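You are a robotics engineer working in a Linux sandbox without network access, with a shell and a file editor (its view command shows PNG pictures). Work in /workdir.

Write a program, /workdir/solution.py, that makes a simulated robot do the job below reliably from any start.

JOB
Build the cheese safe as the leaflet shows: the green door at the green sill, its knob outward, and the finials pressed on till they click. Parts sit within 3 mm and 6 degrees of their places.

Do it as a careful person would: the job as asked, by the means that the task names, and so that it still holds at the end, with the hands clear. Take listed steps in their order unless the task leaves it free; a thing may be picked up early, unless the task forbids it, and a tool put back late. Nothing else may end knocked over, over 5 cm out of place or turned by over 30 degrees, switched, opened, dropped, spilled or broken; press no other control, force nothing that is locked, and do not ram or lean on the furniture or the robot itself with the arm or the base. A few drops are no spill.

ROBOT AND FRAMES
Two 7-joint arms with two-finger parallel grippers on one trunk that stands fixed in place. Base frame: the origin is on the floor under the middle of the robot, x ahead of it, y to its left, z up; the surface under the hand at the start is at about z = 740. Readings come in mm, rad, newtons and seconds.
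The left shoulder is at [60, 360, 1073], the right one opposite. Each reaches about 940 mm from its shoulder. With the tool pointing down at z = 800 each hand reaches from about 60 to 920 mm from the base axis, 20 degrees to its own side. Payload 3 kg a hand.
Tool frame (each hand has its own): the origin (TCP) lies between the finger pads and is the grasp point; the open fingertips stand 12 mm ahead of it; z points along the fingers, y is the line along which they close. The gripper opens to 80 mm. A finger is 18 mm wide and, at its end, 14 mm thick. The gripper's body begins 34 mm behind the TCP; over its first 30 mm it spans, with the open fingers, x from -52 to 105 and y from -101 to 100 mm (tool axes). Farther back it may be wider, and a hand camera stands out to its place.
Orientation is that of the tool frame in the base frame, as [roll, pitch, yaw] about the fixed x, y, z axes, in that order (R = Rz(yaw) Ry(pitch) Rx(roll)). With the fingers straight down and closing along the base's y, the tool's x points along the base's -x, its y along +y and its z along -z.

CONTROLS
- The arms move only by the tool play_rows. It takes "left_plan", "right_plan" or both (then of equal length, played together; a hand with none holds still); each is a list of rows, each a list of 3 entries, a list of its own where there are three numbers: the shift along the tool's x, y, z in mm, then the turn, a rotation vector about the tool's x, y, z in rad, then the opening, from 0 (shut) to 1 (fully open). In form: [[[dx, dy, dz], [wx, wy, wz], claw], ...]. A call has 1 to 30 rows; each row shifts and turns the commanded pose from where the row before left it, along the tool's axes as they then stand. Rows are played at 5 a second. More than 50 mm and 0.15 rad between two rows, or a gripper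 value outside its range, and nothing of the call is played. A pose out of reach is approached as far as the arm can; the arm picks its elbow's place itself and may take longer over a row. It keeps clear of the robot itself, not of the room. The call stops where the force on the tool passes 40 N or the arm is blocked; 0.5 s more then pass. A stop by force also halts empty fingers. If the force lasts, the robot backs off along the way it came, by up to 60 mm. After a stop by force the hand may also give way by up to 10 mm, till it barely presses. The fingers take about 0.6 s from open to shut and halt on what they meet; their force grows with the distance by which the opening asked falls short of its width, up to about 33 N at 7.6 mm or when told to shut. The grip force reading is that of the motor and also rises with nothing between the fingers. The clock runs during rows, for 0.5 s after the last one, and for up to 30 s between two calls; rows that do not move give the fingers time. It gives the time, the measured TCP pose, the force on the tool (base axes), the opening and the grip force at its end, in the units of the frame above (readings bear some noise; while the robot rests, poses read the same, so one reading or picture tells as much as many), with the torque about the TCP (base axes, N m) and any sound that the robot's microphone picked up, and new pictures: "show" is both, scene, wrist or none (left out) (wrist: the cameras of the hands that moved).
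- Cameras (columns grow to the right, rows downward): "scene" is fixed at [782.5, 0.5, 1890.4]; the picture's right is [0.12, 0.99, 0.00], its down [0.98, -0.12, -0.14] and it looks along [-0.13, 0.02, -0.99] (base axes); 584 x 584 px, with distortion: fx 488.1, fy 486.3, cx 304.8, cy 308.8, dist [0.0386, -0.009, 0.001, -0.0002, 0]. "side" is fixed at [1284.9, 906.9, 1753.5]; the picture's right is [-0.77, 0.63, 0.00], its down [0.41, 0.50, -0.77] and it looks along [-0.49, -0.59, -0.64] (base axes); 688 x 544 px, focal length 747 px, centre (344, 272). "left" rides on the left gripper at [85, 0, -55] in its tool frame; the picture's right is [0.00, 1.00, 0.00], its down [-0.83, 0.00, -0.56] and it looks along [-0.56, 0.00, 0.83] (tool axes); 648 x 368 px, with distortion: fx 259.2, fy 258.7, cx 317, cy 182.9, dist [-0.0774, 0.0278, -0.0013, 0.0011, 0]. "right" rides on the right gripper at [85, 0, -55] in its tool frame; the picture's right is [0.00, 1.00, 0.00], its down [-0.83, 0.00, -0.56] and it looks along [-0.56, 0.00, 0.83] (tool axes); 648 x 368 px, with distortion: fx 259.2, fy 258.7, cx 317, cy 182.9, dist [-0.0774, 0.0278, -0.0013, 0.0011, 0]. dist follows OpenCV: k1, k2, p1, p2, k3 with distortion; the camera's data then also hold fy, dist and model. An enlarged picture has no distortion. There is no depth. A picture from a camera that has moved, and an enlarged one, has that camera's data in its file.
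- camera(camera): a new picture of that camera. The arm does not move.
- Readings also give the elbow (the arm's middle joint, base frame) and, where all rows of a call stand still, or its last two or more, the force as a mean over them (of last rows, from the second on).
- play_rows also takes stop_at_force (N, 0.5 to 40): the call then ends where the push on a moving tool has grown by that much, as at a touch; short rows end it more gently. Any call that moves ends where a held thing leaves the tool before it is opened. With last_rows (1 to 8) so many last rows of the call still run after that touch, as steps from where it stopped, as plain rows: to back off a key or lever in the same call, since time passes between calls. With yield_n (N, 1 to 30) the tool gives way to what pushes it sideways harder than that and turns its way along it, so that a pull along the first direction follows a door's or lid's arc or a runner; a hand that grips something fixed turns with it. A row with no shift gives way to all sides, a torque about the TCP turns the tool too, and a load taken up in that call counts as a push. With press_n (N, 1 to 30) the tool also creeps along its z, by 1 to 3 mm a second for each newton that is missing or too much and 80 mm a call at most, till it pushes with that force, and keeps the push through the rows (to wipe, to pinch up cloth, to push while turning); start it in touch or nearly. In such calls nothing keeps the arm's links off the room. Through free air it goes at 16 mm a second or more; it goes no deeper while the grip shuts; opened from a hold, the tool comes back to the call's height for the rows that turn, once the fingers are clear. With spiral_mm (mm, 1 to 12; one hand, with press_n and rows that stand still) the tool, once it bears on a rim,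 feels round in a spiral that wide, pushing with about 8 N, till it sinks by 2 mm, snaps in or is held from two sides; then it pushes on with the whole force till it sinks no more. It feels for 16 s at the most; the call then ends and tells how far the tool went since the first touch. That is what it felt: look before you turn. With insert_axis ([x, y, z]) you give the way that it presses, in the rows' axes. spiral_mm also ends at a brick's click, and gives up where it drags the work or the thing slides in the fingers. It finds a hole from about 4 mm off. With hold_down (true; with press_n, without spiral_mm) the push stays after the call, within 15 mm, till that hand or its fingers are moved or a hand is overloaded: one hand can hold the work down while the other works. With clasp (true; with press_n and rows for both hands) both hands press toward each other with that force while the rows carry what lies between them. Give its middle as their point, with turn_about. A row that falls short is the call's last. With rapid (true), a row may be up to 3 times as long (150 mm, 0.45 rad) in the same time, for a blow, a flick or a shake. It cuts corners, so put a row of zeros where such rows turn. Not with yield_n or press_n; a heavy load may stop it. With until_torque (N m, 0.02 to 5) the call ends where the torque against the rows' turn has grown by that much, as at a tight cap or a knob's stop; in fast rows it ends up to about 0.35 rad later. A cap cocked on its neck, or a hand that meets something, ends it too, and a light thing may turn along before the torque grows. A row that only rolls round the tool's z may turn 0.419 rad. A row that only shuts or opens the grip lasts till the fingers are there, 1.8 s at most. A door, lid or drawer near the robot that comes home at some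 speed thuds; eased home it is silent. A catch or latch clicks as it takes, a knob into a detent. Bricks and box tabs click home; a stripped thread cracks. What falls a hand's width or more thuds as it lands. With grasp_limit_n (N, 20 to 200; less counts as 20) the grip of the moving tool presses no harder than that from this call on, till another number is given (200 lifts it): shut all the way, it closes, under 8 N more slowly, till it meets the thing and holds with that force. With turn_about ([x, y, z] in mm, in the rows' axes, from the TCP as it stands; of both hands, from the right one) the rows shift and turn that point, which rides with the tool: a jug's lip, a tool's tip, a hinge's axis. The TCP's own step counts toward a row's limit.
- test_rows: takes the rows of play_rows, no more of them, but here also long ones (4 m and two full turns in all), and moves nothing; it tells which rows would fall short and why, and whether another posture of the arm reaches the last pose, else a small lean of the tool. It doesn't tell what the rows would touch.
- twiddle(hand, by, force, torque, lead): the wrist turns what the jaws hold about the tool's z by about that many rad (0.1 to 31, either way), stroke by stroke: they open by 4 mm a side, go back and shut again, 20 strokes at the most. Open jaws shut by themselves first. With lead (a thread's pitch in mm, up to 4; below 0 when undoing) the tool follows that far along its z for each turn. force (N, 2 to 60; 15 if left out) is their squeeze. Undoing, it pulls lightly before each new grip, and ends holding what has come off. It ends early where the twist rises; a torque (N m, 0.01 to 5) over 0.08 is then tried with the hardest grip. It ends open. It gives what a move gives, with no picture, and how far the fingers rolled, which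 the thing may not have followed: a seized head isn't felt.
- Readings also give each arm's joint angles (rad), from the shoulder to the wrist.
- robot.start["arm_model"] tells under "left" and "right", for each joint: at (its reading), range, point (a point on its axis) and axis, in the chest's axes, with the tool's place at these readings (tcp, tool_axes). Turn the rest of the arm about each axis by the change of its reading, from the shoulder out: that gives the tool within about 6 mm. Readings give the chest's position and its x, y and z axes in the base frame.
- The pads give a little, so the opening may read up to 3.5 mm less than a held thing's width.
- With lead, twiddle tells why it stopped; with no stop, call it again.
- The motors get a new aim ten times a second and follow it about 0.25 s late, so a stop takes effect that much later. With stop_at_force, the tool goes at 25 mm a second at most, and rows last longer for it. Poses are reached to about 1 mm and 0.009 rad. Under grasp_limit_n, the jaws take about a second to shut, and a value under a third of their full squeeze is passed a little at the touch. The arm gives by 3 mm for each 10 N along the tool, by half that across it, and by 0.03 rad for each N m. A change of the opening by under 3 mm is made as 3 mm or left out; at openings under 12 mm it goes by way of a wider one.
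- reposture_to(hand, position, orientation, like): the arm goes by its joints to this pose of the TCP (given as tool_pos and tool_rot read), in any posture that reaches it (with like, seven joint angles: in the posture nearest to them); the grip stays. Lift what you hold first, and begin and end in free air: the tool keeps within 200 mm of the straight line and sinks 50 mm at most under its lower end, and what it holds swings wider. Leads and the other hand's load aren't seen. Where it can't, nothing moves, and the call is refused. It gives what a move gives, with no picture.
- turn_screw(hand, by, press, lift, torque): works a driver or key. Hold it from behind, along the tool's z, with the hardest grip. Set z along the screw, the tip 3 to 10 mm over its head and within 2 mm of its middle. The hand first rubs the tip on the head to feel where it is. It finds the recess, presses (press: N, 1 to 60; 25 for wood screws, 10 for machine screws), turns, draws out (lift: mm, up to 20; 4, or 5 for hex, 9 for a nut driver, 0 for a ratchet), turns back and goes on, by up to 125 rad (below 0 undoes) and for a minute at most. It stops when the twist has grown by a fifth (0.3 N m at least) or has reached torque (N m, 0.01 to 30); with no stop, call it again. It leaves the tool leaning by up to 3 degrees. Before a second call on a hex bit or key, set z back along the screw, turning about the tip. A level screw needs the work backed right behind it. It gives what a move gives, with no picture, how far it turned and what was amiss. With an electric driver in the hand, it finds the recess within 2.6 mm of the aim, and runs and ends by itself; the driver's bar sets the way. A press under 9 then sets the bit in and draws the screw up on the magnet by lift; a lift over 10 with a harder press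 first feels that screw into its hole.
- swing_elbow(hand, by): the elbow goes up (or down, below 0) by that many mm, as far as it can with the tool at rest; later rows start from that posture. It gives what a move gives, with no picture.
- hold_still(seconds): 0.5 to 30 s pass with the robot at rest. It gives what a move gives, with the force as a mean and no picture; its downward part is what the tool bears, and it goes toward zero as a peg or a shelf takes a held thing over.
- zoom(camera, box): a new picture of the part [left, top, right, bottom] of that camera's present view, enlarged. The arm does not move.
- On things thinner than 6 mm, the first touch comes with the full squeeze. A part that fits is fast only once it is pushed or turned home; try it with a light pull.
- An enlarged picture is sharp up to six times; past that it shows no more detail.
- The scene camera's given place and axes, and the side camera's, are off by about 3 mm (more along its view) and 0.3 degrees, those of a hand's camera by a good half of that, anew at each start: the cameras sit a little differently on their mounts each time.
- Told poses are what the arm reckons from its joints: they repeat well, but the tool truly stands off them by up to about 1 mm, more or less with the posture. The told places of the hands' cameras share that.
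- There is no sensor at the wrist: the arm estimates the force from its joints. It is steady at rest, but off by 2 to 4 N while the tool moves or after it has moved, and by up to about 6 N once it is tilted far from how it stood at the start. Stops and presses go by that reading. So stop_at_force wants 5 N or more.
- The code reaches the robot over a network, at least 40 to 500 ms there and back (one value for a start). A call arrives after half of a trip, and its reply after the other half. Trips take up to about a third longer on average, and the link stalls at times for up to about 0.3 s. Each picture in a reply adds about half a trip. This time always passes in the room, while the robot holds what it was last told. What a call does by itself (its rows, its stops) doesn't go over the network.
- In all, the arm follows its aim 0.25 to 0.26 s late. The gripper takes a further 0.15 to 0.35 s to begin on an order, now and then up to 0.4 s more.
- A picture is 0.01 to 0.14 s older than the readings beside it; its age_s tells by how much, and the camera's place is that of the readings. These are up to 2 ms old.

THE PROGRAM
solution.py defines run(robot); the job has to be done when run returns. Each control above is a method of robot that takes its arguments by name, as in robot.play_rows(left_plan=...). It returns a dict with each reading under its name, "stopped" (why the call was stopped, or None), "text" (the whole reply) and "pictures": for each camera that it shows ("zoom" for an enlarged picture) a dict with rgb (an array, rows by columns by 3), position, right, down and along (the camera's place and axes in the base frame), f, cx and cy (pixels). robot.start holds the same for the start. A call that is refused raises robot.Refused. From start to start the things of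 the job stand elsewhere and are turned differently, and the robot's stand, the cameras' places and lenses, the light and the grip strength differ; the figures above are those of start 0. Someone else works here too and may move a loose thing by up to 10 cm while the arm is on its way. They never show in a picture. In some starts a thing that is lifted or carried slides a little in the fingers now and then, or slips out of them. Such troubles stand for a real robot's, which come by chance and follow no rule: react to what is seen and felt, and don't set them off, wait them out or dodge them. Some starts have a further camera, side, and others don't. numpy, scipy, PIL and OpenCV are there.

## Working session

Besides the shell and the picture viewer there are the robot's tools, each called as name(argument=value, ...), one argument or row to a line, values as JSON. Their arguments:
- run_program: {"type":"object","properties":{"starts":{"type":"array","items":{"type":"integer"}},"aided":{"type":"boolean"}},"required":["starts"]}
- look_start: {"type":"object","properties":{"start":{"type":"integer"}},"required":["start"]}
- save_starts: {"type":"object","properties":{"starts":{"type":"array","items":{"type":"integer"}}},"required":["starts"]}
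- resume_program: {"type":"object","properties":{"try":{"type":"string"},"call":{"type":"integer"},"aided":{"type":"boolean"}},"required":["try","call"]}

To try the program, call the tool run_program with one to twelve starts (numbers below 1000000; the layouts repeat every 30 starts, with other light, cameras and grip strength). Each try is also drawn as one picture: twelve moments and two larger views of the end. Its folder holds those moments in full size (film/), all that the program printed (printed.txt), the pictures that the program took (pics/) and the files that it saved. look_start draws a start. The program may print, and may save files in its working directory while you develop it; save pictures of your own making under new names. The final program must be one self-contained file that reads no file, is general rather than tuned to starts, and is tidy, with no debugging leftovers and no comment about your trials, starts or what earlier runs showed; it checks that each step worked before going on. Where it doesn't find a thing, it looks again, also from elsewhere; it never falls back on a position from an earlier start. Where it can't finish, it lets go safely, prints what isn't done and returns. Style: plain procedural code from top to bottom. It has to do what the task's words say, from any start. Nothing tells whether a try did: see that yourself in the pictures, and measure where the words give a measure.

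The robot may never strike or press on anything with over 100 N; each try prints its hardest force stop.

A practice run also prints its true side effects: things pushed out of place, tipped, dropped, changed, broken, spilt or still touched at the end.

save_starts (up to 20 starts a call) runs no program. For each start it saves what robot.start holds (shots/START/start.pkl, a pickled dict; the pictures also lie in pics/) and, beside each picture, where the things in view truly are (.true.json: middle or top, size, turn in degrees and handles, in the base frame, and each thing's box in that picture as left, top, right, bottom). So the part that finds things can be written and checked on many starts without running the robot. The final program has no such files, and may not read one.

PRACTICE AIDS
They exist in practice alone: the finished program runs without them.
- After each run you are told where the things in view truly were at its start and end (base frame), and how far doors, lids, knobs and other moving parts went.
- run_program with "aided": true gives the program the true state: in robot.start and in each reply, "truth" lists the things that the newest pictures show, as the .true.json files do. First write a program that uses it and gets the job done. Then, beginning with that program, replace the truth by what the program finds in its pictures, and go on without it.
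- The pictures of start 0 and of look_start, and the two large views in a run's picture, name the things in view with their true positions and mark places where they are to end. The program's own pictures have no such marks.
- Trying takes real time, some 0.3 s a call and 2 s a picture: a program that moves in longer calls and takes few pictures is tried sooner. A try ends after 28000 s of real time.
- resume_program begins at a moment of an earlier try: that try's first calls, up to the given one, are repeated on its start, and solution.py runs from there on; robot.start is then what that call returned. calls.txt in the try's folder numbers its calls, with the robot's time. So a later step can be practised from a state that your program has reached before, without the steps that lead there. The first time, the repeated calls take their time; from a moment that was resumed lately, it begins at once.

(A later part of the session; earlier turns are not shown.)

View /workdir/pics/a.png

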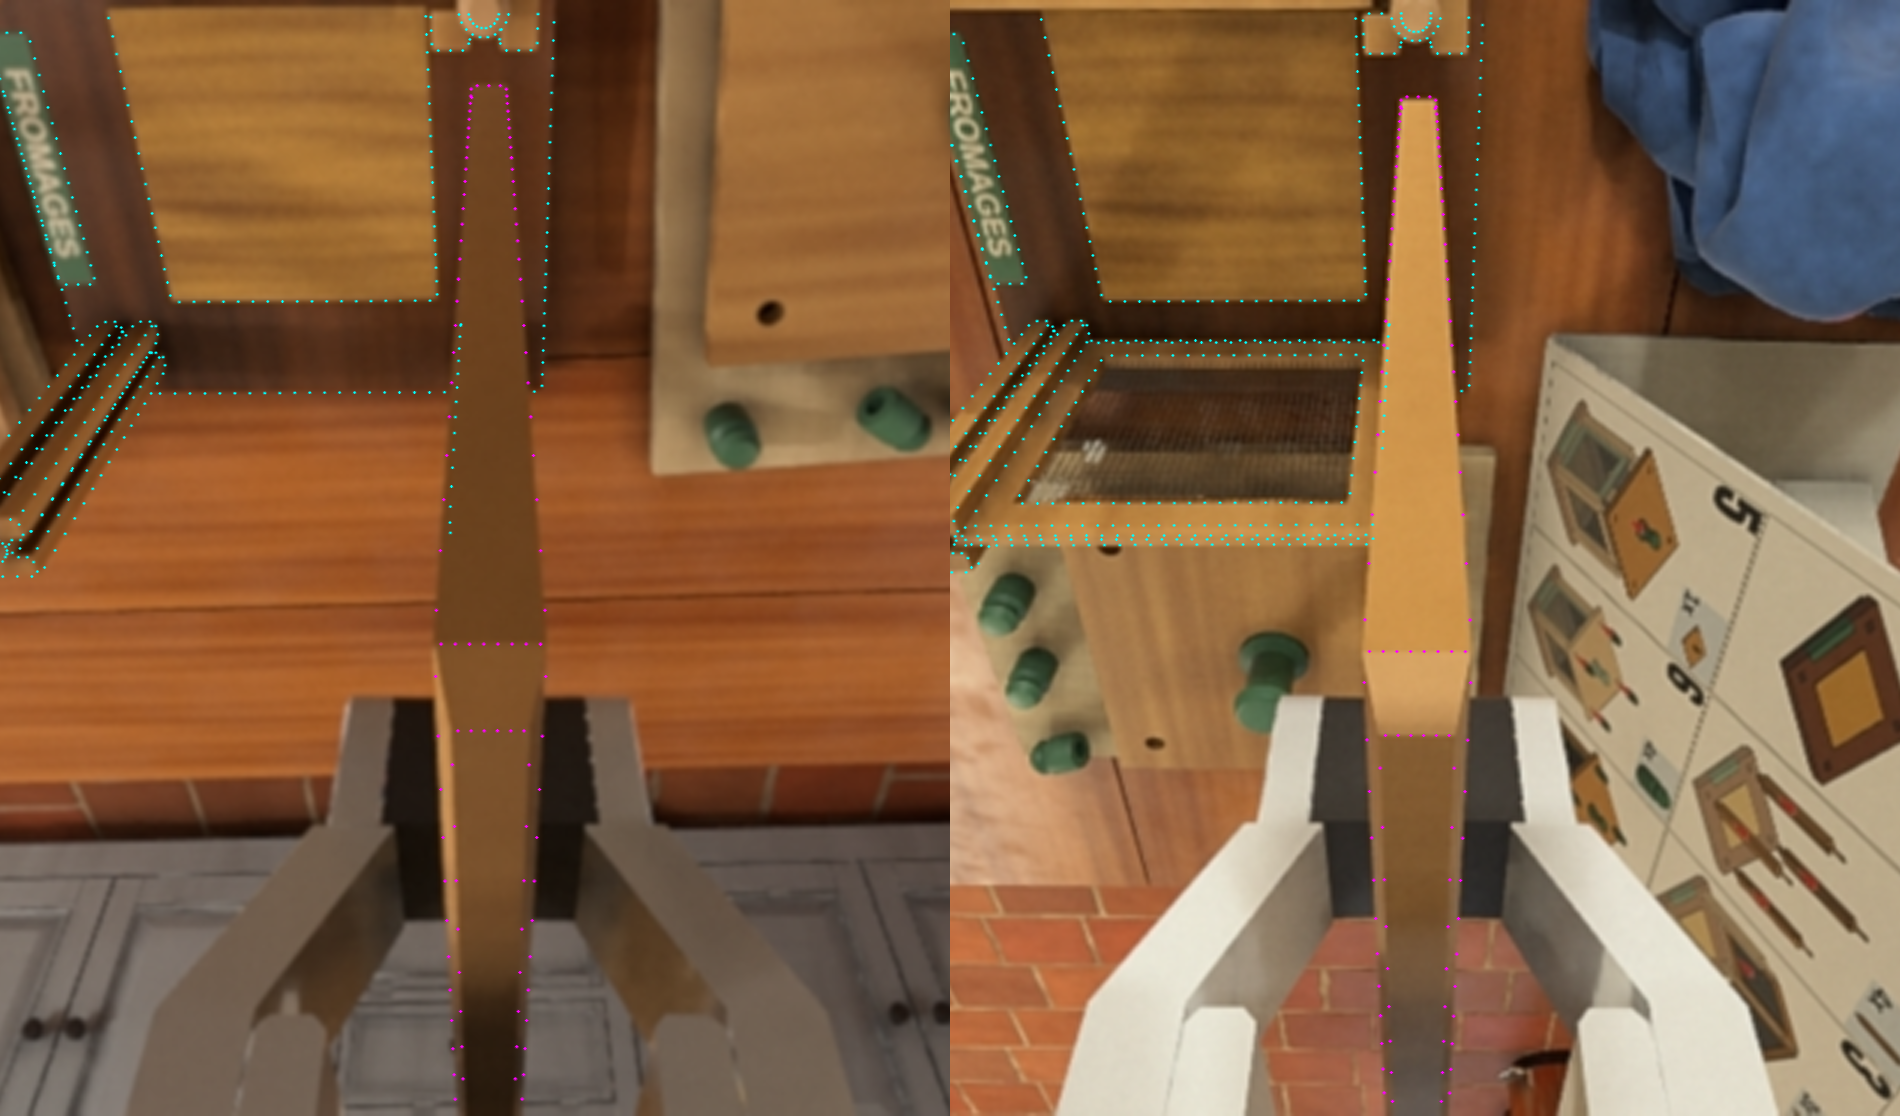

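```bash
cd /workdir && ls && wc -l src/*.py dev/*.py && cat src/a_geometry.py
```

```text
__pycache__
base.py
build.sh
dev
dev_old
dump.py
e1.py
e2.py
ed.py
lib.py
pics
runs
sheet.py
shots
solution.py
src
src_v3
src_v4
src_v5
src_v6
start0
stats_.py
t1.py
t10.py
t11.py
t12.py
t13.py
t14.py
t15.py
t16.py
t17.py
t18.py
t19.py
t2.py
t20.py
t21.py
t22.py
t23.py
t24.py
t25.py
t26.py
t27.py
t28.py
t29.py
t3.py
t30.py
t31.py
t32.py
t33.py
t34.py
t35.py
t36.py
t37.py
t38.py
t39.py
t4.py
t40.py
t41.py
t42.py
t43.py
t44.py
t45.py
t46.py
t47.py
t48.py
t49.py
t5.py
t50.py
t6.py
t7.py
t8.py
t9.py
t_kin.py
tune.py
v1.py
vf.py
viz.py
   235 src/a_geometry.py
   216 src/b_vision.py
   204 src/c_search.py
   229 src/d_arm.py
   232 src/e_motion.py
   285 src/f_find.py
   547 src/g_job.py
    62 dev/a_log.py
    55 dev/c_diag.py
    15 dev/x_slip.py
  2080 total
from contextlib import suppress
from functools import partial
from itertools import chain, islice

import cv2
import numpy as np
from scipy.optimize import linear_sum_assignment
from scipy.spatial.transform import Rotation
from scipy.stats import qmc

# ---------------------------------------------------------------- poses (4 x 4, mm)

DEG = np.pi / 180
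UP = np.array([0.0, 0.0, 1.0])


def frame(rotation=None, position=(0, 0, 0)):
    pose = np.eye(4)
    if rotation is not None:
        pose[:3, :3] = rotation
    pose[:3, 3] = position
    return pose


def shift(x, y, z):
    return frame(None, (x, y, z))


def turn(axis, degrees):
    return frame(Rotation.from_euler(axis, degrees, degrees=True).as_matrix())


def spins(step):
    return np.array([turn("z", a) for a in range(0, 360, step)])


def raised(pose, height):
    return shift(0, 0, height) @ pose


def inverse(pose):
    return np.linalg.inv(pose)


def carry(pose, points):
    return np.asarray(points, float) @ pose[:3, :3].T + pose[:3, 3]


def carry_each(poses, point):
    return poses[:, :3, :3] @ point + poses[:, :3, 3]


def unit(vectors):
    vectors = np.asarray(vectors, float)
    return vectors / (np.linalg.norm(vectors, axis=-1, keepdims=True) + 1e-12)


def rotvec(rotation):
    return Rotation.from_matrix(rotation).as_rotvec()


def heading(pose):
    return np.arctan2(pose[1, 0], pose[0, 0]) / DEG


def euler(pose):
    rest = turn("z", -heading(pose)) @ pose
    return [float(np.arctan2(-rest[1, 2], rest[1, 1])), float(np.arctan2(-rest[2, 0], rest[0, 0])), float(heading(pose) * DEG)]


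def lean(pose):
    return np.arccos(np.clip(pose[2, 2], -1, 1)) / DEG


def levelled(pose):
    """The pose stood upright."""
    return along(UP, pose[:3, 3], pose[:3, 0])


def apart(a, b):
    """Distance (mm) and angle (degrees) between two poses."""
    return np.linalg.norm(a[:3, 3] - b[:3, 3]), np.linalg.norm(rotvec(a[:3, :3].T @ b[:3, :3])) / DEG


def along(axis, position, x_near=(1.0, 0.0, 0.0)):
    """The pose at position whose z is axis and whose x is nearest to x_near."""
    z = unit(axis)
    y = np.cross(z, x_near)
    y = unit(y if np.linalg.norm(y) > 1e-3 else np.cross(z, [0.3, 0.5, 0.8]))
    return frame(np.column_stack([np.cross(y, z), y, z]), position)


# ---------------------------------------------------------------- shapes
# A shape has straight edges, turned solids (axis point and a profile of radius, height), and
# boxes (pose, half sizes) that stand for it where it hides things or is in the way.

def box(xs, ys, zs):
    spans = np.array([xs, ys, zs], float)
    return shift(*spans.mean(1)), np.abs(spans[:, 1] - spans[:, 0]) / 2


def placed(pose, boxes):
    return [(pose @ centre, half) for centre, half in boxes]


def outline(points):
    points = np.array(points, float)
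    return list(np.stack([points, np.roll(points, -1, 0)], 1))


def rectangle(xs, ys):
    return [(xs[0], ys[0]), (xs[1], ys[0]), (xs[1], ys[1]), (xs[0], ys[1])]


def level(corners, z):
    return outline([(x, y, z) for x, y in corners])


def prism(corners, low, high):
    return level(corners, low) + level(corners, high) + [np.array([(x, y, low), (x, y, high)]) for x, y in corners]


def circle(x, y, z, radius):
    return level([(x + radius * np.cos(a), y + radius * np.sin(a)) for a in np.arange(20) * 18 * DEG], z)


def shape(edges=(), boxes=(), turned=(), bulk=()):
    """bulk: further boxes, around the turned solids, that are in the way but hide nothing."""
    return {"edges": np.array(edges, float).reshape(-1, 2, 3), "boxes": list(boxes),
            "turned": [(np.array(at, float), np.array(profile, float)) for at, profile in turned],
            "bulk": list(boxes) + list(bulk)}


def combined(parts):
    """One shape made of several (shape, pose); turned solids must stand upright in it."""
    return {"edges": np.concatenate([carry(pose, model["edges"]) for model, pose in parts]),
            "boxes": [b for model, pose in parts for b in placed(pose, model["boxes"])],
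            "turned": [(carry(pose, at), profile) for model, pose in parts for at, profile in model["turned"]],
            "bulk": [b for model, pose in parts for b in placed(pose, model["bulk"])]}


def corners_of(boxes):
    signs = np.array([(x, y, z) for x in (-1, 1) for y in (-1, 1) for z in (-1, 1)])
    return np.concatenate([carry(pose, signs * half) for pose, half in boxes])


TABLE = 740.0
PITCH = 80.0          # from the middle of the safe to a post, along each axis
FLOOR_THICK = 24.0
BOARD_THICK = 12.0
TENON = 12.0
POST_HIGH = 140.0     # from shoulder to shoulder
PIN_TOP = 168.0
PANEL_HIGH = 138.0
ROOF_THICK = 12.0
FINIAL_HIGH = 33.0
CORNERS = [(-PITCH, -PITCH), (PITCH, -PITCH), (PITCH, PITCH), (-PITCH, PITCH)]

# Floor: origin in the middle of its top, x toward the sill.
FLOOR = shape(
    prism(rectangle((-105, 105), (-105, 105)), -FLOOR_THICK, 0) + level(rectangle((-58, 58), (-58, 58)), 1.2)
    + level(rectangle((89.5, 105), (-50, 50)), 0.2)
    + [e for x, y in CORNERS for e in level(rectangle((x - 7.1, x + 7.1), (y - 7.1, y + 7.1)), 0)],
    [box((-105, 105), (-105, 105), (-FLOOR_THICK, 0))])

# Post: origin in the middle of its lower shoulder, grooves toward +x and +y.
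POST = shape(
    prism([(-12, -12), (12, -12), (12, -3.6), (6.3, -3.6), (6.3, 3.6), (12, 3.6), (12, 12), (3.6, 12), (3.6, 6.3),
           (-3.6, 6.3), (-3.6, 12), (-12, 12)], 0, POST_HIGH) + prism(rectangle((-7, 7), (-7, 7)), 1 - TENON, 0),
    [box((-12, 6.3), (-12, 6.3), (0, POST_HIGH)), box((-12, 12), (-12, -3.6), (0, POST_HIGH)),
     box((-12, -3.6), (-12, 12), (0, POST_HIGH)), box((3.6, 12), (3.6, 12), (0, POST_HIGH)),
     box((-7, 7), (-7, 7), (-TENON, 0))],
    [((0, 0, 0), [(5, POST_HIGH), (5, PIN_TOP - 2), (3, PIN_TOP)])],
    [box((-5, 5), (-5, 5), (POST_HIGH, PIN_TOP))])
POST_ENDS = shape([e for e in prism(rectangle((-7, 7), (-7, 7)), 1 - TENON, -2) if e[0, 2] < -2], POST["boxes"],
                  [((0, 0, 0), [(5, POST_HIGH + 4), (5, PIN_TOP - 2), (3, PIN_TOP)])])
POST_MIDDLE = shift(0, 0, POST_HIGH / 2)

# Panel and door: origin in the middle of the lower edge, x across it (toward the door's knob).
PANEL_EDGES = (prism(rectangle((-3, 3), (-73, 73)), 4, PANEL_HIGH - 4) + prism(rectangle((-3, 3), (-57, 57)), 16, 122)
               + level(rectangle((-2, 2), (-71, 71)), 0) + level(rectangle((-2, 2), (-71, 71)), PANEL_HIGH))
PANEL_RAILS = [box((-3, 3), (-73, -57), (4, 134)), box((-3, 3), (57, 73), (4, 134)),
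               box((-3, 3), (-73, 73), (4, 16)), box((-3, 3), (-73, 73), (122, 134)), box((-0.4, 0.4), (-60, 60), (14, 124))]
PANEL_SLAB = box((-3, 3), (-73, 73), (0, PANEL_HIGH))
PANEL = shape(PANEL_EDGES, PANEL_RAILS, (), [PANEL_SLAB])
KNOB_EDGES = [carry(shift(0, 0, 129) @ turn("y", 90), e) for e in circle(0, 0, 9.3, 5.7) + circle(0, 0, 14, 5.7)]
KNOB_EDGES += [np.array([(x0, side * y, 129), (x1, side * y, 129)]) for side in (-1, 1) for x0, x1, y in ((3, 9, 2.5), (10, 13.5, 6))]
DOOR = shape(PANEL_EDGES + KNOB_EDGES, PANEL_RAILS + [box((10, 13.5), (-4, 4), (125, 133))], (), [PANEL_SLAB, box((3, 15), (-6, 6), (123, 135))])
KNOB = shape(KNOB_EDGES, DOOR["boxes"])

# Roof: origin in the middle of its underside.
ROOF = shape(
    prism(rectangle((-104.6, 104.6), (-104.6, 104.6)), 0, ROOF_THICK) + [e for x, y in CORNERS for e in circle(x, y, ROOF_THICK, 6)],
    [box((-104.6, 104.6), (-104.6, 104.6), (0, ROOF_THICK))],
    [((0, 0, 0), [(20, 12), (20, 15.5), (12.8, 16), (12.8, 44.5), (17, 47.5), (14, 54.8)])],
    [box((-17, 17), (-17, 17), (12, 55))])

# Finial: origin in the middle of its foot, z toward its head.
FINIAL_PROFILE = [(11, 0), (12, 1.5), (12, 18), (9.1, 21), (11, 26), (8.1, 31.2)]
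FINIAL = shape(circle(0, 0, 0, 5.4), (), [((0, 0, 0), FINIAL_PROFILE)], [box((-11, 11), (-11, 11), (0, FINIAL_HIGH))])
FINIAL_RIMS = np.array([circle(0, 0, z, radius) for radius, z in FINIAL_PROFILE])[:, :, 0]
FINIAL_MIDDLE = np.array([0.0, 0.0, 15.0])

# Rack: origin on the table under its middle, x along the rows of slots, y toward the posts' row.
RACK_SLOTS = (-105, -35, 35, 105)
RACK = shape(
    prism(rectangle((-140, 140), (-135, 135)), 0, BOARD_THICK) + prism(rectangle((-125, 125), (80, 120)), BOARD_THICK, 26)
    + prism(rectangle((-125, 125), (-125, 45)), BOARD_THICK, 28),
    [box((-140, 140), (-135, 135), (0, BOARD_THICK)), box((-125, 125), (80, 120), (0, 26)),
     box((-125, 125), (-125, 45), (0, 28))])

# Roof board: origin on the table under its middle, x toward the finials' end.
BOARD = shape(prism(rectangle((-150, 150), (-125, 125)), 0, BOARD_THICK), [box((-150, 150), (-125, 125), (0, BOARD_THICK))],
              (), [box((-120, 60), (-90, 90), (0, BOARD_THICK + 10))])

# Leaflet: origin on the table under its middle, x toward its printed side; it leans back.
LEAFLET = shape(outline([(96.5, -211, 3), (96.5, 211, 3), (-56, 211, 265), (-56, -211, 265)]), (), (),
                [box((-110, 110 - 40 * k), (-225, 225), (0, 70 * (k + 1))) for k in range(4)])

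SHAPES = {"floor": FLOOR, "post": POST, "panel": PANEL, "door": DOOR, "roof": ROOF, "finial": FINIAL,
          "rack": RACK, "board": BOARD, "leaflet": LEAFLET}

# The hand, in the tool's frame.
OPEN = 80.0
FINGER_EDGES = np.array([
    [(8.6, 9.35, 9.8), (8.6, 9.35, -4.6)], [(9.0, 14.2, 8.3), (8.8, 14.3, -4.6)], [(8.5, 9.0, 10.35), (8.5, 2.0, 10.35)],
    [(8.8, 14.3, -5.2), (8.8, 9.6, -5.2)], [(8.3, 8.0, -5.35), (-7.7, 8.0, -5.35)], [(-8.1, 7.6, -5.35), (-8.1, 1.0, -5.35)]])
PALM = [box((-20, 20), (-102, 102), (-60, -34)), box((-28, 28), (-104, 104), (-110, -60)),
        box((-53, -28), (-19, 19), (-84, -42)), (shift(93, 0, -64) @ turn("y", -34), np.array([14.0, 15.0, 16.0])),
        box((28, 90), (-15, 15), (-100, -66)), box((-70, 70), (-70, 70), (-160, -108))]


def finger_boxes(width):
    return [box((-x, x), side * (width / 2 + np.array(ys)), zs) for side in (-1, 1)
            for x, ys, zs in ((9, (0, 14), (-6, 12)), (11, (8, 27), (-34, -5)))]
```

```bash
cd /workdir && cat src/d_arm.py src/e_motion.py
```

```text
# ---------------------------------------------------------------- the arms' reach and room

HANDS = ("left", "right")
SIDE = {"left": 1, "right": -1}
STATE = {}            # the robot, its last reading, and what is kept for each hand
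THINGS = {}           # name -> kind, pose, and the thing or hand that bears it
REST_POSTURE = np.array([0.0, 0.0, 0.0, 1.9, 0.0, 1.2, -0.8])
HIGH = TABLE + 330    # where an empty hand travels
CLEAR = TABLE + 250   # where its fingers are over everything but the leaflet
DOWN = turn("y", 180)  # fingers down, camera toward the robot
NEAR = 30.0           # gaps wider than this are not worked out


def arm_model(start, hand):
    model, chest = start["arm_model"][hand], frame(np.array(start["chest axes"]).T, start["chest position"])
    return {"at": np.array(model["at"]), "range": np.array(model["range"]), "points": carry(chest, model["point"]),
            "axes": unit(model["axis"]) @ chest[:3, :3].T, "tool": chest @ frame(np.array(model["tool_axes"]).T, model["tcp"])}


def arm_at(arm, postures):
    """For n postures: a point on each joint's axis, the axes, and the tool's pose."""
    angles = (postures - arm["at"])[..., None, None]
    cross = np.cross(np.eye(3), arm["axes"][:, None])
    joints = np.tile(np.eye(4), (len(postures), 7, 1, 1))
    joints[..., :3, :3] += np.sin(angles) * cross + (1 - np.cos(angles)) * (cross @ cross)
    joints[..., :3, 3] = arm["points"] - (joints[..., :3, :3] @ arm["points"][..., None])[..., 0]
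    for k in range(1, 7):
        joints[:, k] = joints[:, k - 1] @ joints[:, k]
    points = (joints[..., :3, :3] @ arm["points"][..., None])[..., 0] + joints[..., :3, 3]
    return points, (joints[..., :3, :3] @ arm["axes"][..., None])[..., 0], joints[:, 6] @ arm["tool"]


def follow(arm, postures, poses, rounds, toward=None):
    """The postures that reach the poses with the least joint motion (or nearest to toward), and by how many mm they miss."""
    for k in range(rounds + 1):
        points, axes, tools = arm_at(arm, postures)
        spin = Rotation.from_matrix(poses[:, :3, :3] @ tools[:, :3, :3].transpose(0, 2, 1)).as_rotvec()
        error = np.hstack([(poses[:, :3, 3] - tools[:, :3, 3]) / 1000, spin])
        if k == rounds:
            return postures, np.linalg.norm(error * [1000, 1000, 1000, 200, 200, 200], axis=1)
        columns = np.concatenate([np.cross(axes, tools[:, None, :3, 3] - points) / 1000, axes], 2)
        drift = 0.3 * (toward - postures) * [1, 1, 1, 0, 1, 0, 0] if toward is not None and k < rounds - 3 else 0 * postures
        wanted = error[..., None] - columns.transpose(0, 2, 1) @ drift[..., None]
        step = drift + (columns @ np.linalg.solve(columns.transpose(0, 2, 1) @ columns + 1e-4 * np.eye(6), wanted))[..., 0]
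        step /= np.maximum(np.abs(step).max(1, keepdims=True) / 0.6, 1)
        postures = np.clip(postures + step, *arm["range"].T)


def strain(arm, postures, miss):
    """A cost for postures near a joint's end or full stretch; infinite where they will not do."""
    room = np.minimum(postures - arm["range"][:, 0], arm["range"][:, 1] - postures)
    room[:, 3] = np.minimum(room[:, 3], postures[:, 3] - 0.6)
    room[:, 6] -= 0.15
    cost = (np.maximum(0.6 - room, 0) ** 2).sum(1) * 8
    return np.where((miss < 2) & (room.min(1) > 0.13), cost, np.inf)


def postures_for(arm, poses):
    """For each pose a few postures, the elbow further in or out and the wrist either way round, and their strain."""
    seeds = np.array([REST_POSTURE + [-0.6 * swing, 0.3, swing, -0.2, 0, 0, roll] for swing in (0, -0.8, 0.8) for roll in (-1.5, 1.5)])
    seeds = np.tile(seeds, (len(poses), 1))
    postures, miss = follow(arm, seeds, np.repeat(poses, 6, 0), 16, seeds)
    cost = strain(arm, postures, miss) + 0.3 * postures[:, 2] ** 2 + 0.1 * postures[:, 4] ** 2
    return postures.reshape(-1, 6, 7), cost.reshape(-1, 6)


def gaps(poses, boxes, obstacles):
    """For each pose, the least gap between the boxes that ride on it and the obstacles (below 0: they overlap)."""
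    least = np.full(len(poses), NEAR)
    a, half_a = poses[:, None] @ np.array([b[0] for b in boxes]), np.array([b[1] for b in boxes])
    b, half_b = np.array([b[0] for b in obstacles]), np.array([b[1] for b in obstacles])
    span_a, span_b = (np.abs(a[..., :3, :3]) @ half_a[..., None])[..., 0], (np.abs(b[:, :3, :3]) @ half_b[..., None])[..., 0]
    n, i, j = np.nonzero((np.abs(a[:, :, None, :3, 3] - b[:, :3, 3]) < span_a[:, :, None] + span_b + NEAR).all(-1))
    own, other = a[n, i, :3, :3], b[j, :3, :3]
    own_axes, other_axes = own.transpose(0, 2, 1), other.transpose(0, 2, 1)
    axes = unit(np.concatenate([own_axes, other_axes, np.cross(own_axes[:, :, None], other_axes[:, None]).reshape(-1, 9, 3)], 1))
    gap = (np.abs(axes @ (a[n, i, :3, 3] - b[j, :3, 3])[..., None]) - np.abs(axes @ own) @ half_a[i, :, None]
           - np.abs(axes @ other) @ half_b[j, :, None])[..., 0]
    np.minimum.at(least, n, np.where(np.abs(axes).sum(-1) > 0.5, gap, -np.inf).max(1))
    return least


def link_gaps(arm, postures, obstacles):
    """The least gap between the obstacles and the wrist and forearm."""
    points, axes, tools = arm_at(arm, postures)
    least = np.full(len(postures), NEAR)
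    for z, link in ((tools[:, :3, 2], box((-135, 135), (-55, 55), (-55, 55))),
                    (unit(points[:, 4] - points[:, 3]), box((-60, 60), (-125, 125), (-420, 55)))):
        y = unit(axes[:, 5] - z * (axes[:, 5] * z).sum(1, keepdims=True))
        poses = np.tile(np.eye(4), (len(postures), 1, 1))
        poses[:, :3] = np.stack([np.cross(y, z), y, z, points[:, 5]], -1)
        least = np.minimum(least, gaps(poses, [link], obstacles))
    return least


def boxes_of(name, which="bulk"):
    return placed(THINGS[name]["pose"], SHAPES[THINGS[name]["kind"]][which])


def room_of(name, margin=0):
    """The corners of the room that a thing takes, with a margin round it."""
    return corners_of([(pose, half + margin) for pose, half in boxes_of(name)])


def obstacles_but(*names):
    things = [name for name, thing in THINGS.items() if name not in names and thing["on"] not in HANDS]
    return [box((200, 1400), (-900, 900), (TABLE - 100, TABLE))] + [b for name in things for b in boxes_of(name)]


def sweep(a, b, long_way, count):
    """count poses on the way from a to b, which turns about the upright the short or the long way round."""
    spin = Rotation.from_matrix(b[:3, :3] @ a[:3, :3].T)
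    z, w = spin.as_quat()[2:]
    yaw = (2 * np.arctan2(z, w) + np.pi) % (2 * np.pi) - np.pi
    tip = (Rotation.from_rotvec(-yaw * UP) * spin).as_rotvec()
    yaw -= 2 * np.pi * np.copysign(long_way, yaw)
    parts = np.arange(1, count + 1)[:, None] / count
    poses = np.tile(np.eye(4), (count, 1, 1))
    poses[:, :3, :3] = (Rotation.from_rotvec(parts * yaw * UP) * Rotation.from_rotvec(parts * tip)).as_matrix() @ a[:3, :3]
    poses[:, :3, 3] = a[:3, 3] + parts * (b[:3, 3] - a[:3, 3])
    return poses


def at_height(pose, z):
    return raised(pose, z - pose[2, 3])


def aloft(hand, pose):
    """The pose raised to travelling height and, far out, drawn in toward the shoulder."""
    out = (pose[:3, 3] - STATE["arm"][hand]["points"][1]) * [1, 1, 0]
    return shift(*-unit(out) * np.clip(np.linalg.norm(out) - 660, 0, 90)) @ at_height(pose, HIGH + 80 * (lean(pose @ DOWN) > 45))


def backed(poses, distance):
    """The tool's poses drawn back, as straight up as what lies between the open fingers allows."""
    poses, across = poses.copy(), poses[..., :3, 1]
    poses[..., :3, 3] += unit(UP - across * across[..., 2:]) * distance
    return poses


def way_gaps(poses, boxes, obstacles):
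    """The least gap round the boxes as the tool comes down on each pose."""
    return gaps(np.concatenate([backed(poses, distance) for distance in (0, 15, 35, 60, 90)]), boxes, obstacles).reshape(5, -1).min(0)


def pose_costs(hand, poses, opening, obstacles):
    """What it costs this hand to stand at each pose."""
    gap = np.minimum(way_gaps(poses, PALM, obstacles), way_gaps(poses, finger_boxes(opening), obstacles) + 3)
    free = np.flatnonzero((gap > np.clip(5 - STATE["setbacks"], 1, 4)) & (np.abs(poses[:, 2, 1]) < 0.72))
    cost = np.full(len(poses), np.inf)
    if len(free):
        postures, costs = postures_for(STATE["arm"][hand], poses[free])
        found = np.isfinite(costs)
        costs[found] += np.where(link_gaps(STATE["arm"][hand], postures[found], obstacles) > 10, 0, np.inf)
        cost[free] = costs.min(1) + 4 / gap[free]
    return cost


def path_costs(hand, postures, paths, obstacles):
    """What it costs to follow each path of poses from its posture, as the arm would."""
    arm, cost = STATE["arm"][hand], np.zeros(len(paths))
    for k in range(paths.shape[1]):
        live = np.flatnonzero(np.isfinite(cost))
        if len(live):
            postures[live], miss = follow(arm, postures[live], paths[live, k], 3)
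            gap = link_gaps(arm, postures[live], obstacles)
            cost[live] = np.where(gap > 10, np.maximum(cost[live], strain(arm, postures[live], miss)), np.inf)
    return cost


def variety(size):
    """Random costs, so that a step that keeps failing is tried in other ways."""
    return STATE["dice"].random(size) * np.clip(STATE["setbacks"] - 1, 0, 3)


def carrying_height(name, option):
    """The tool's height at which the gripped thing passes over all others but the leaflet."""
    corners = carry(inverse(option["grip"]), corners_of(SHAPES[THINGS[name]["kind"]]["bulk"]))
    hangs = -min((corners @ option[end][2, :3]).min() for end in ("pick", "place"))
    return max(corners_of(obstacles_but(name, "leaflet"))[:, 2].max() + 30 + hangs, CLEAR + 10)


def carry_plans(name, grips, goals, spare):
    """Yields ways to take a thing to one of the goals, the easiest first. The jaws open by spare more than it is thick.
    grips: (cost, the tool's pose on the thing, its turns that leave it looking the same, thickness); goals: (cost, pose, the step that ends the move)."""
    obstacles, thing, options = obstacles_but(name), THINGS[name], []
    for hand in HANDS if goals else ():
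        for grip_cost, grip, turns, thick in grips:
            picks = thing["pose"] @ turns @ grip
            places = np.concatenate([goal @ turns @ grip for _, goal, _ in goals])
            pick_costs = np.where(way_gaps(picks, PALM, boxes_of(name)) > 0, pose_costs(hand, picks, thick + spare, obstacles), np.inf)
            if not np.isfinite(pick_costs).any():
                continue
            costs = grip_cost + pick_costs[:, None] + pose_costs(hand, places, thick + spare, obstacles)
            costs += np.repeat([cost for cost, _, _ in goals], len(turns)) + variety(costs.shape)
            costs += 0.1 * (3 - np.einsum("aij,bij->ab", picks[:, :3, :3], places[:, :3, :3]))
            for a, b in zip(*np.nonzero(np.isfinite(costs))):
                options.append({"cost": costs[a, b], "hand": hand, "grip": grip, "pick": picks[a], "place": places[b],
                                "finish": goals[b // len(turns)][2], "thick": thick, "opening": thick + spare})
    options.sort(key=lambda option: option["cost"])
    for first in range(0, min(len(options), 400), 40):
        plans = [plan for hand in HANDS for plan in with_paths(name, [o for o in options[first:first + 40] if o["hand"] == hand])]
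        yield from sorted(plans, key=lambda plan: plan["cost"])[:4]


def with_paths(name, options):
    """Those options (of one hand) that can be carried through, each with its first posture and its way."""
    if not options:
        return []
    hand, obstacles, plans = options[0]["hand"], obstacles_but(name), []
    postures, costs = postures_for(STATE["arm"][hand], np.array([aloft(hand, option["pick"]) for option in options]))
    for number, option in enumerate(options):
        high = carrying_height(name, option)
        lifted, over = at_height(option["pick"], high), at_height(option["place"], high)
        load = placed(inverse(option["grip"]), SHAPES[THINGS[name]["kind"]]["bulk"])
        for long_way in (0, 1):
            across = sweep(lifted, over, long_way, 14)
            if gaps(across, PALM + load, obstacles).min() > 10:
                stops = [aloft(hand, lifted), at_height(lifted, CLEAR), option["pick"], lifted, over, option["place"], at_height(over, CLEAR), aloft(hand, over)]
                path = np.concatenate([across if a is lifted else sweep(a, b, 0, 2) for a, b in zip(stops, stops[1:])])
                plans += [dict(option, number=number, posture=posture, high=high, across=across, path=path, cost=option["cost"] + 0.3 * cost + long_way)
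                          for posture, cost in zip(postures[number], costs[number]) if np.isfinite(cost)]
    if not plans:
        return []
    costs = path_costs(hand, np.array([plan["posture"] for plan in plans]), np.array([plan["path"] for plan in plans]), obstacles)
    plans = [dict(plan, cost=plan["cost"] + cost) for plan, cost in zip(plans, costs) if np.isfinite(cost)]
    return list({plan["number"]: plan for plan in sorted(plans, key=lambda plan: -plan["cost"])}.values())


# ---------------------------------------------------------------- moving and looking

FAST, SLOW, GENTLE = 45.0, 9.0, 3.0   # mm a row


class Trouble(Exception):
    """A step did not go as it should."""


def reading(hand, what):
    return STATE["reading"][f"{hand}_{what}"]


def tool(hand):
    return frame(Rotation.from_euler("xyz", reading(hand, "tool_rot")).as_matrix(), reading(hand, "tool_pos"))


def set_pose(name, pose):
    """Notes where a thing is, and takes along what it bears."""
    change = pose @ inverse(THINGS[name]["pose"])
    THINGS[name]["pose"] = pose
    for other, thing in THINGS.items():
        if thing["on"] == name:
            set_pose(other, change @ thing["pose"])


def lose(name):
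    """Forgets where a thing is, but for where to begin looking."""
    STATE["lost at"][name] = THINGS.pop(name)["pose"]


def held_by(hand):
    return next((name for name, thing in THINGS.items() if thing["on"] == hand), None)


def note(hand, reply, aim=None):
    """Takes in a reply. Rows start from the commanded pose, which readings tell only roughly, so it is reckoned along."""
    before = tool(hand)
    STATE["reading"] = reply
    STATE["clicks"] += any(word in str(reply.get("heard")) for word in ("snap", "click"))
    now, held = tool(hand), held_by(hand)
    if held:
        set_pose(held, now @ inverse(before) @ THINGS[held]["pose"])
    if aim is None or np.abs(now[:3, 3] - aim[:3, 3]).max() > 1.1 or apart(now, aim)[1] > 0.8:
        STATE["aim"][hand] = now
    else:
        STATE["aim"][hand] = shift(*(0.2 * (now[:3, 3] - aim[:3, 3]))) @ aim
    if held and reading(hand, "width") < 0.8:
        lose(held)
        raise Trouble(f"the {held} slipped out of the fingers")


def play(hand, poses, step=FAST, rests=1, **options):
    """Leads the tool through the poses; gives why it was stopped, or None."""
    claw, at, rows, aims = STATE["opening"][hand] / OPEN, STATE["aim"][hand], [], []
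    for pose in poses:
        mm, degrees = apart(at, pose)
        count = int(max(1, np.ceil(mm / step), np.ceil(degrees / min(step / 4, 8))))
        way, spin = (pose[:3, 3] - at[:3, 3]) / count, rotvec(at[:3, :3].T @ pose[:3, :3]) / count
        for _ in range(count):
            rows.append([(at[:3, :3].T @ way).tolist(), spin.tolist(), claw])
            at = frame(at[:3, :3] @ Rotation.from_rotvec(spin).as_matrix(), at[:3, 3] + way)
            aims.append(at)
    rows += [[[0, 0, 0], [0, 0, 0], claw]] * rests
    aims += [at] * rests
    for first in range(0, len(rows), 30):
        reply = STATE["robot"].play_rows(**{f"{hand}_plan": rows[first:first + 30]}, **options)
        note(hand, reply, None if reply["stopped"] else aims[first:first + 30][-1])
        if reply["stopped"]:
            return reply["stopped"]
    return None


def reaches(hand, poses):
    """Whether the arm says that it can follow the poses from where it stands."""
    steps = [inverse(a) @ b for a, b in zip([STATE["aim"][hand], *poses], poses)]
    reply = STATE["robot"].test_rows(**{f"{hand}_plan": [[s[:3, 3].tolist(), rotvec(s[:3, :3]).tolist(), 1] for s in steps]})
    return "every row is in reach" in reply["text"]


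def move(hand, *poses, step=FAST):
    """A move through free air."""
    stopped = play(hand, poses, step)
    if not stopped and apart(tool(hand), poses[-1])[0] > 3:
        stopped = play(hand, poses[-1:], step)
    if stopped or apart(tool(hand), poses[-1])[0] > 6:
        raise Trouble(f"the {hand} hand did not get where it should: {stopped or 'it fell short'}")


def feel_to(hand, pose, force, step=4.0):
    """A slow move that ends at a touch; gives how many mm were left."""
    play(hand, [pose], step, stop_at_force=force)
    return apart(tool(hand), pose)[0]


def set_jaws(hand, opening):
    STATE["opening"][hand] = opening
    if play(hand, [], rests=2):
        play(hand, [], rests=2)


def rise(hand, z, step=FAST):
    if STATE["aim"][hand][2, 3] < z - 1:
        move(hand, at_height(STATE["aim"][hand], z), step=step)


def reposture(hand, pose, posture):
    """Goes by the joints to the pose, in about that posture; tells whether the arm found a way."""
    try:
        note(hand, STATE["robot"].reposture_to(hand=hand, position=pose[:3, 3].tolist(), orientation=euler(pose), like=[float(q) for q in posture]))
    except STATE["robot"].Refused:
        return False
    return True


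def travel(hand, pose, posture=None):
    """Takes a hand, high over everything, to a pose in a fresh posture; if need be, with its fingers down on the way."""
    start = STATE["aim"][hand]
    if start[2, 3] < aloft(hand, start)[2, 3] - 3:
        play(hand, [at_height(start, max(start[2, 3], CLEAR)), aloft(hand, start)])
    if tool(hand)[2, 3] < HIGH - 25:
        play(hand, [aloft(hand, start) @ turn("z", -30 * np.sign(reading(hand, "joint angles")[6] - REST_POSTURE[6]))])
    if tool(hand)[2, 3] < HIGH - 25:
        raise Trouble(f"the {hand} hand cannot rise")
    if abs(reading(hand, "width") - STATE["opening"][hand]) > 5:
        set_jaws(hand, STATE["opening"][hand])
    if posture is None:
        postures, costs = postures_for(STATE["arm"][hand], pose[None])
        posture = postures[0, costs.argmin()]
    if not reposture(hand, pose, posture):
        here, there = (along(-UP, end[:3, 3], np.cross(UP, end[:3, 1])) for end in (tool(hand), pose))
        for stop, like in ((here, reading(hand, "joint angles")), (there, posture), (pose, posture)):
            if not reposture(hand, stop, like):
                play(hand, [stop])
    if apart(tool(hand), pose)[0] > 6:
        raise Trouble(f"the {hand} hand did not get where it should: {STATE['reading']['stopped']}")


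def park(hand):
    """Takes a hand out of the other's way, with its camera toward the work."""
    pose = shift(370, 620 * SIDE[hand], HIGH + 90) @ turn("z", -70 * SIDE[hand]) @ DOWN @ turn("y", -30)
    if apart(tool(hand), pose)[0] > 20:
        travel(hand, pose)


def other_hand(hand):
    return HANDS[hand == "left"]


def camera_view(camera):
    """What the camera would see now, without a picture."""
    view = STATE["camera"][camera]
    return dict(view, pose=tool(camera) @ view["pose"]) if camera in HANDS else view


def look(camera, points=None):
    """A new picture; with points, an enlarged one of the part that holds them."""
    if points is None:
        picture = STATE["robot"].camera(camera=camera)["pictures"][camera]
    else:
        view = camera_view(camera)
        pixels = np.clip(project(view, points), 0, view["size"])
        half = np.minimum(np.maximum(np.ptp(pixels, axis=0), view["size"] / 6) / 2, view["size"] / 2)
        middle = np.clip((pixels.min(0) + pixels.max(0)) / 2, half, view["size"] - half)
        corners = [int(round(v)) for v in (*(middle - half), *(middle + half))]
        picture = STATE["robot"].zoom(camera=camera, box=corners)["pictures"]["zoom"]
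    view = as_view(picture, STATE["correction"].get(camera, (0, 0, 0)))
    view["hands"] = [b for hand in HANDS for b in placed(tool(hand), finger_boxes(reading(hand, "width")) + (PALM if hand != camera else []))]
    view["hiders"] = view["hands"] + [b for name in map(held_by, HANDS) if name for b in boxes_of(name)]
    return view


def look_round(points, count, hands=HANDS, stereo=False):
    """Enlarged pictures of the points from several sides, by the hand that gets there most easily.
    With stereo, two more are taken a little aside of each."""
    middle, obstacles = points.mean(0), obstacles_but()
    poses = np.array([shift(middle[0], middle[1], max(HIGH, middle[2] + 170)) @ turn("z", yaw) @ shift(-back, 0, 0) @ DOWN
                      for yaw in range(0, 360, 30) for back in ((100, 160) if stereo else (-20, 40, 120))])
    eyes = carry_each(poses, STATE["camera"]["left"]["pose"][:3, 3])
    blockers = [b for b in obstacles if not hidden(middle, middle[None] + 1e-3, [(b[0], b[1] + 8)])[0]]
    unseen = np.array([hidden(eye, (points + middle) / 2, blockers).mean() for eye in eyes])
    costs = {hand: pose_costs(hand, poses, OPEN, obstacles) + 6 * unseen + variety(len(poses)) for hand in hands}
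    hand = min(hands, key=lambda h: np.sort(np.minimum(costs[h], 9))[:12].sum())
    cost, views = costs[hand], []
    park(other_hand(hand))
    STATE["opening"][hand] = OPEN
    for _ in range(count):
        best = np.argmin(cost + np.array([apart(tool(hand), pose)[1] for pose in poses]) / 400)
        if not np.isfinite(cost[best]):
            raise Trouble("no hand can look there")
        travel(hand, poses[best])
        views.append(look(hand, points))
        for step in (shift(-40, 0, 0), shift(0, 40 * SIDE[hand], 0)) if stereo else ():
            play(hand, [step @ poses[best]])
            views.append(look(hand, points))
        cost = cost + 20 * np.maximum(0.55 - np.linalg.norm(unit(eyes - middle) - unit(eyes[best] - middle), axis=1), 0)
    return views


def look_across(hand, points, normal):
    """An enlarged picture of the points from the hand's own side of the table, as nearly along the normal as it can be had."""
    middle = points.mean(0)
    poses = np.array([shift(middle[0], middle[1], HIGH + 90) @ turn("z", -yaw * SIDE[hand]) @ shift(-400, 0, 0) @ DOWN @ turn("y", -25)
                      for yaw in range(50, 121, 10)])
    cost = pose_costs(hand, poses, OPEN, obstacles_but()) - 8 * np.abs(unit((poses[:, :3, 3] - middle) * [1, 1, 0]) @ normal)
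    if np.isfinite(cost.min()) and apart(tool(hand), poses[cost.argmin()])[0] > 30:
        with suppress(Trouble):
            travel(hand, poses[cost.argmin()])
    return look(hand, points)


def calibrate(hand):
    """Finds from the hand's own fingers how far its camera sits off the told place."""
    model = shape([(FINGER_EDGES + [0, reading(hand, "width") / 2, 0]) * [1, side, 1] for side in (-1, 1)])
    view = look(hand, carry(tool(hand), np.concatenate([model["edges"][:, 0] + d for d in (-6, 6)])))
    seen, support = fit([dict(view, hiders=[])], model, tool(hand), (5, 5, 5, 0, 0, 0))
    if support > 0.45:
        STATE["correction"][hand] = (tool(hand)[:3, 3] - seen[:3, 3]) @ view["pose"][:3, :3]


def begin(robot):
    STATE.update(robot=robot, reading=robot.start, correction={}, camera={}, clicks=0, setbacks=0, dice=np.random.default_rng(0))
    THINGS.clear()
    STATE["arm"] = {hand: arm_model(robot.start, hand) for hand in HANDS}
    STATE["aim"] = {hand: tool(hand) for hand in HANDS}
    STATE["opening"] = {hand: OPEN for hand in HANDS}
    STATE["lost at"] = {}
    for camera, picture in robot.start["pictures"].items():
        view = as_view(picture)
        STATE["camera"][camera] = dict(view, pose=inverse(tool(camera)) @ view["pose"]) if camera in HANDS else view
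```

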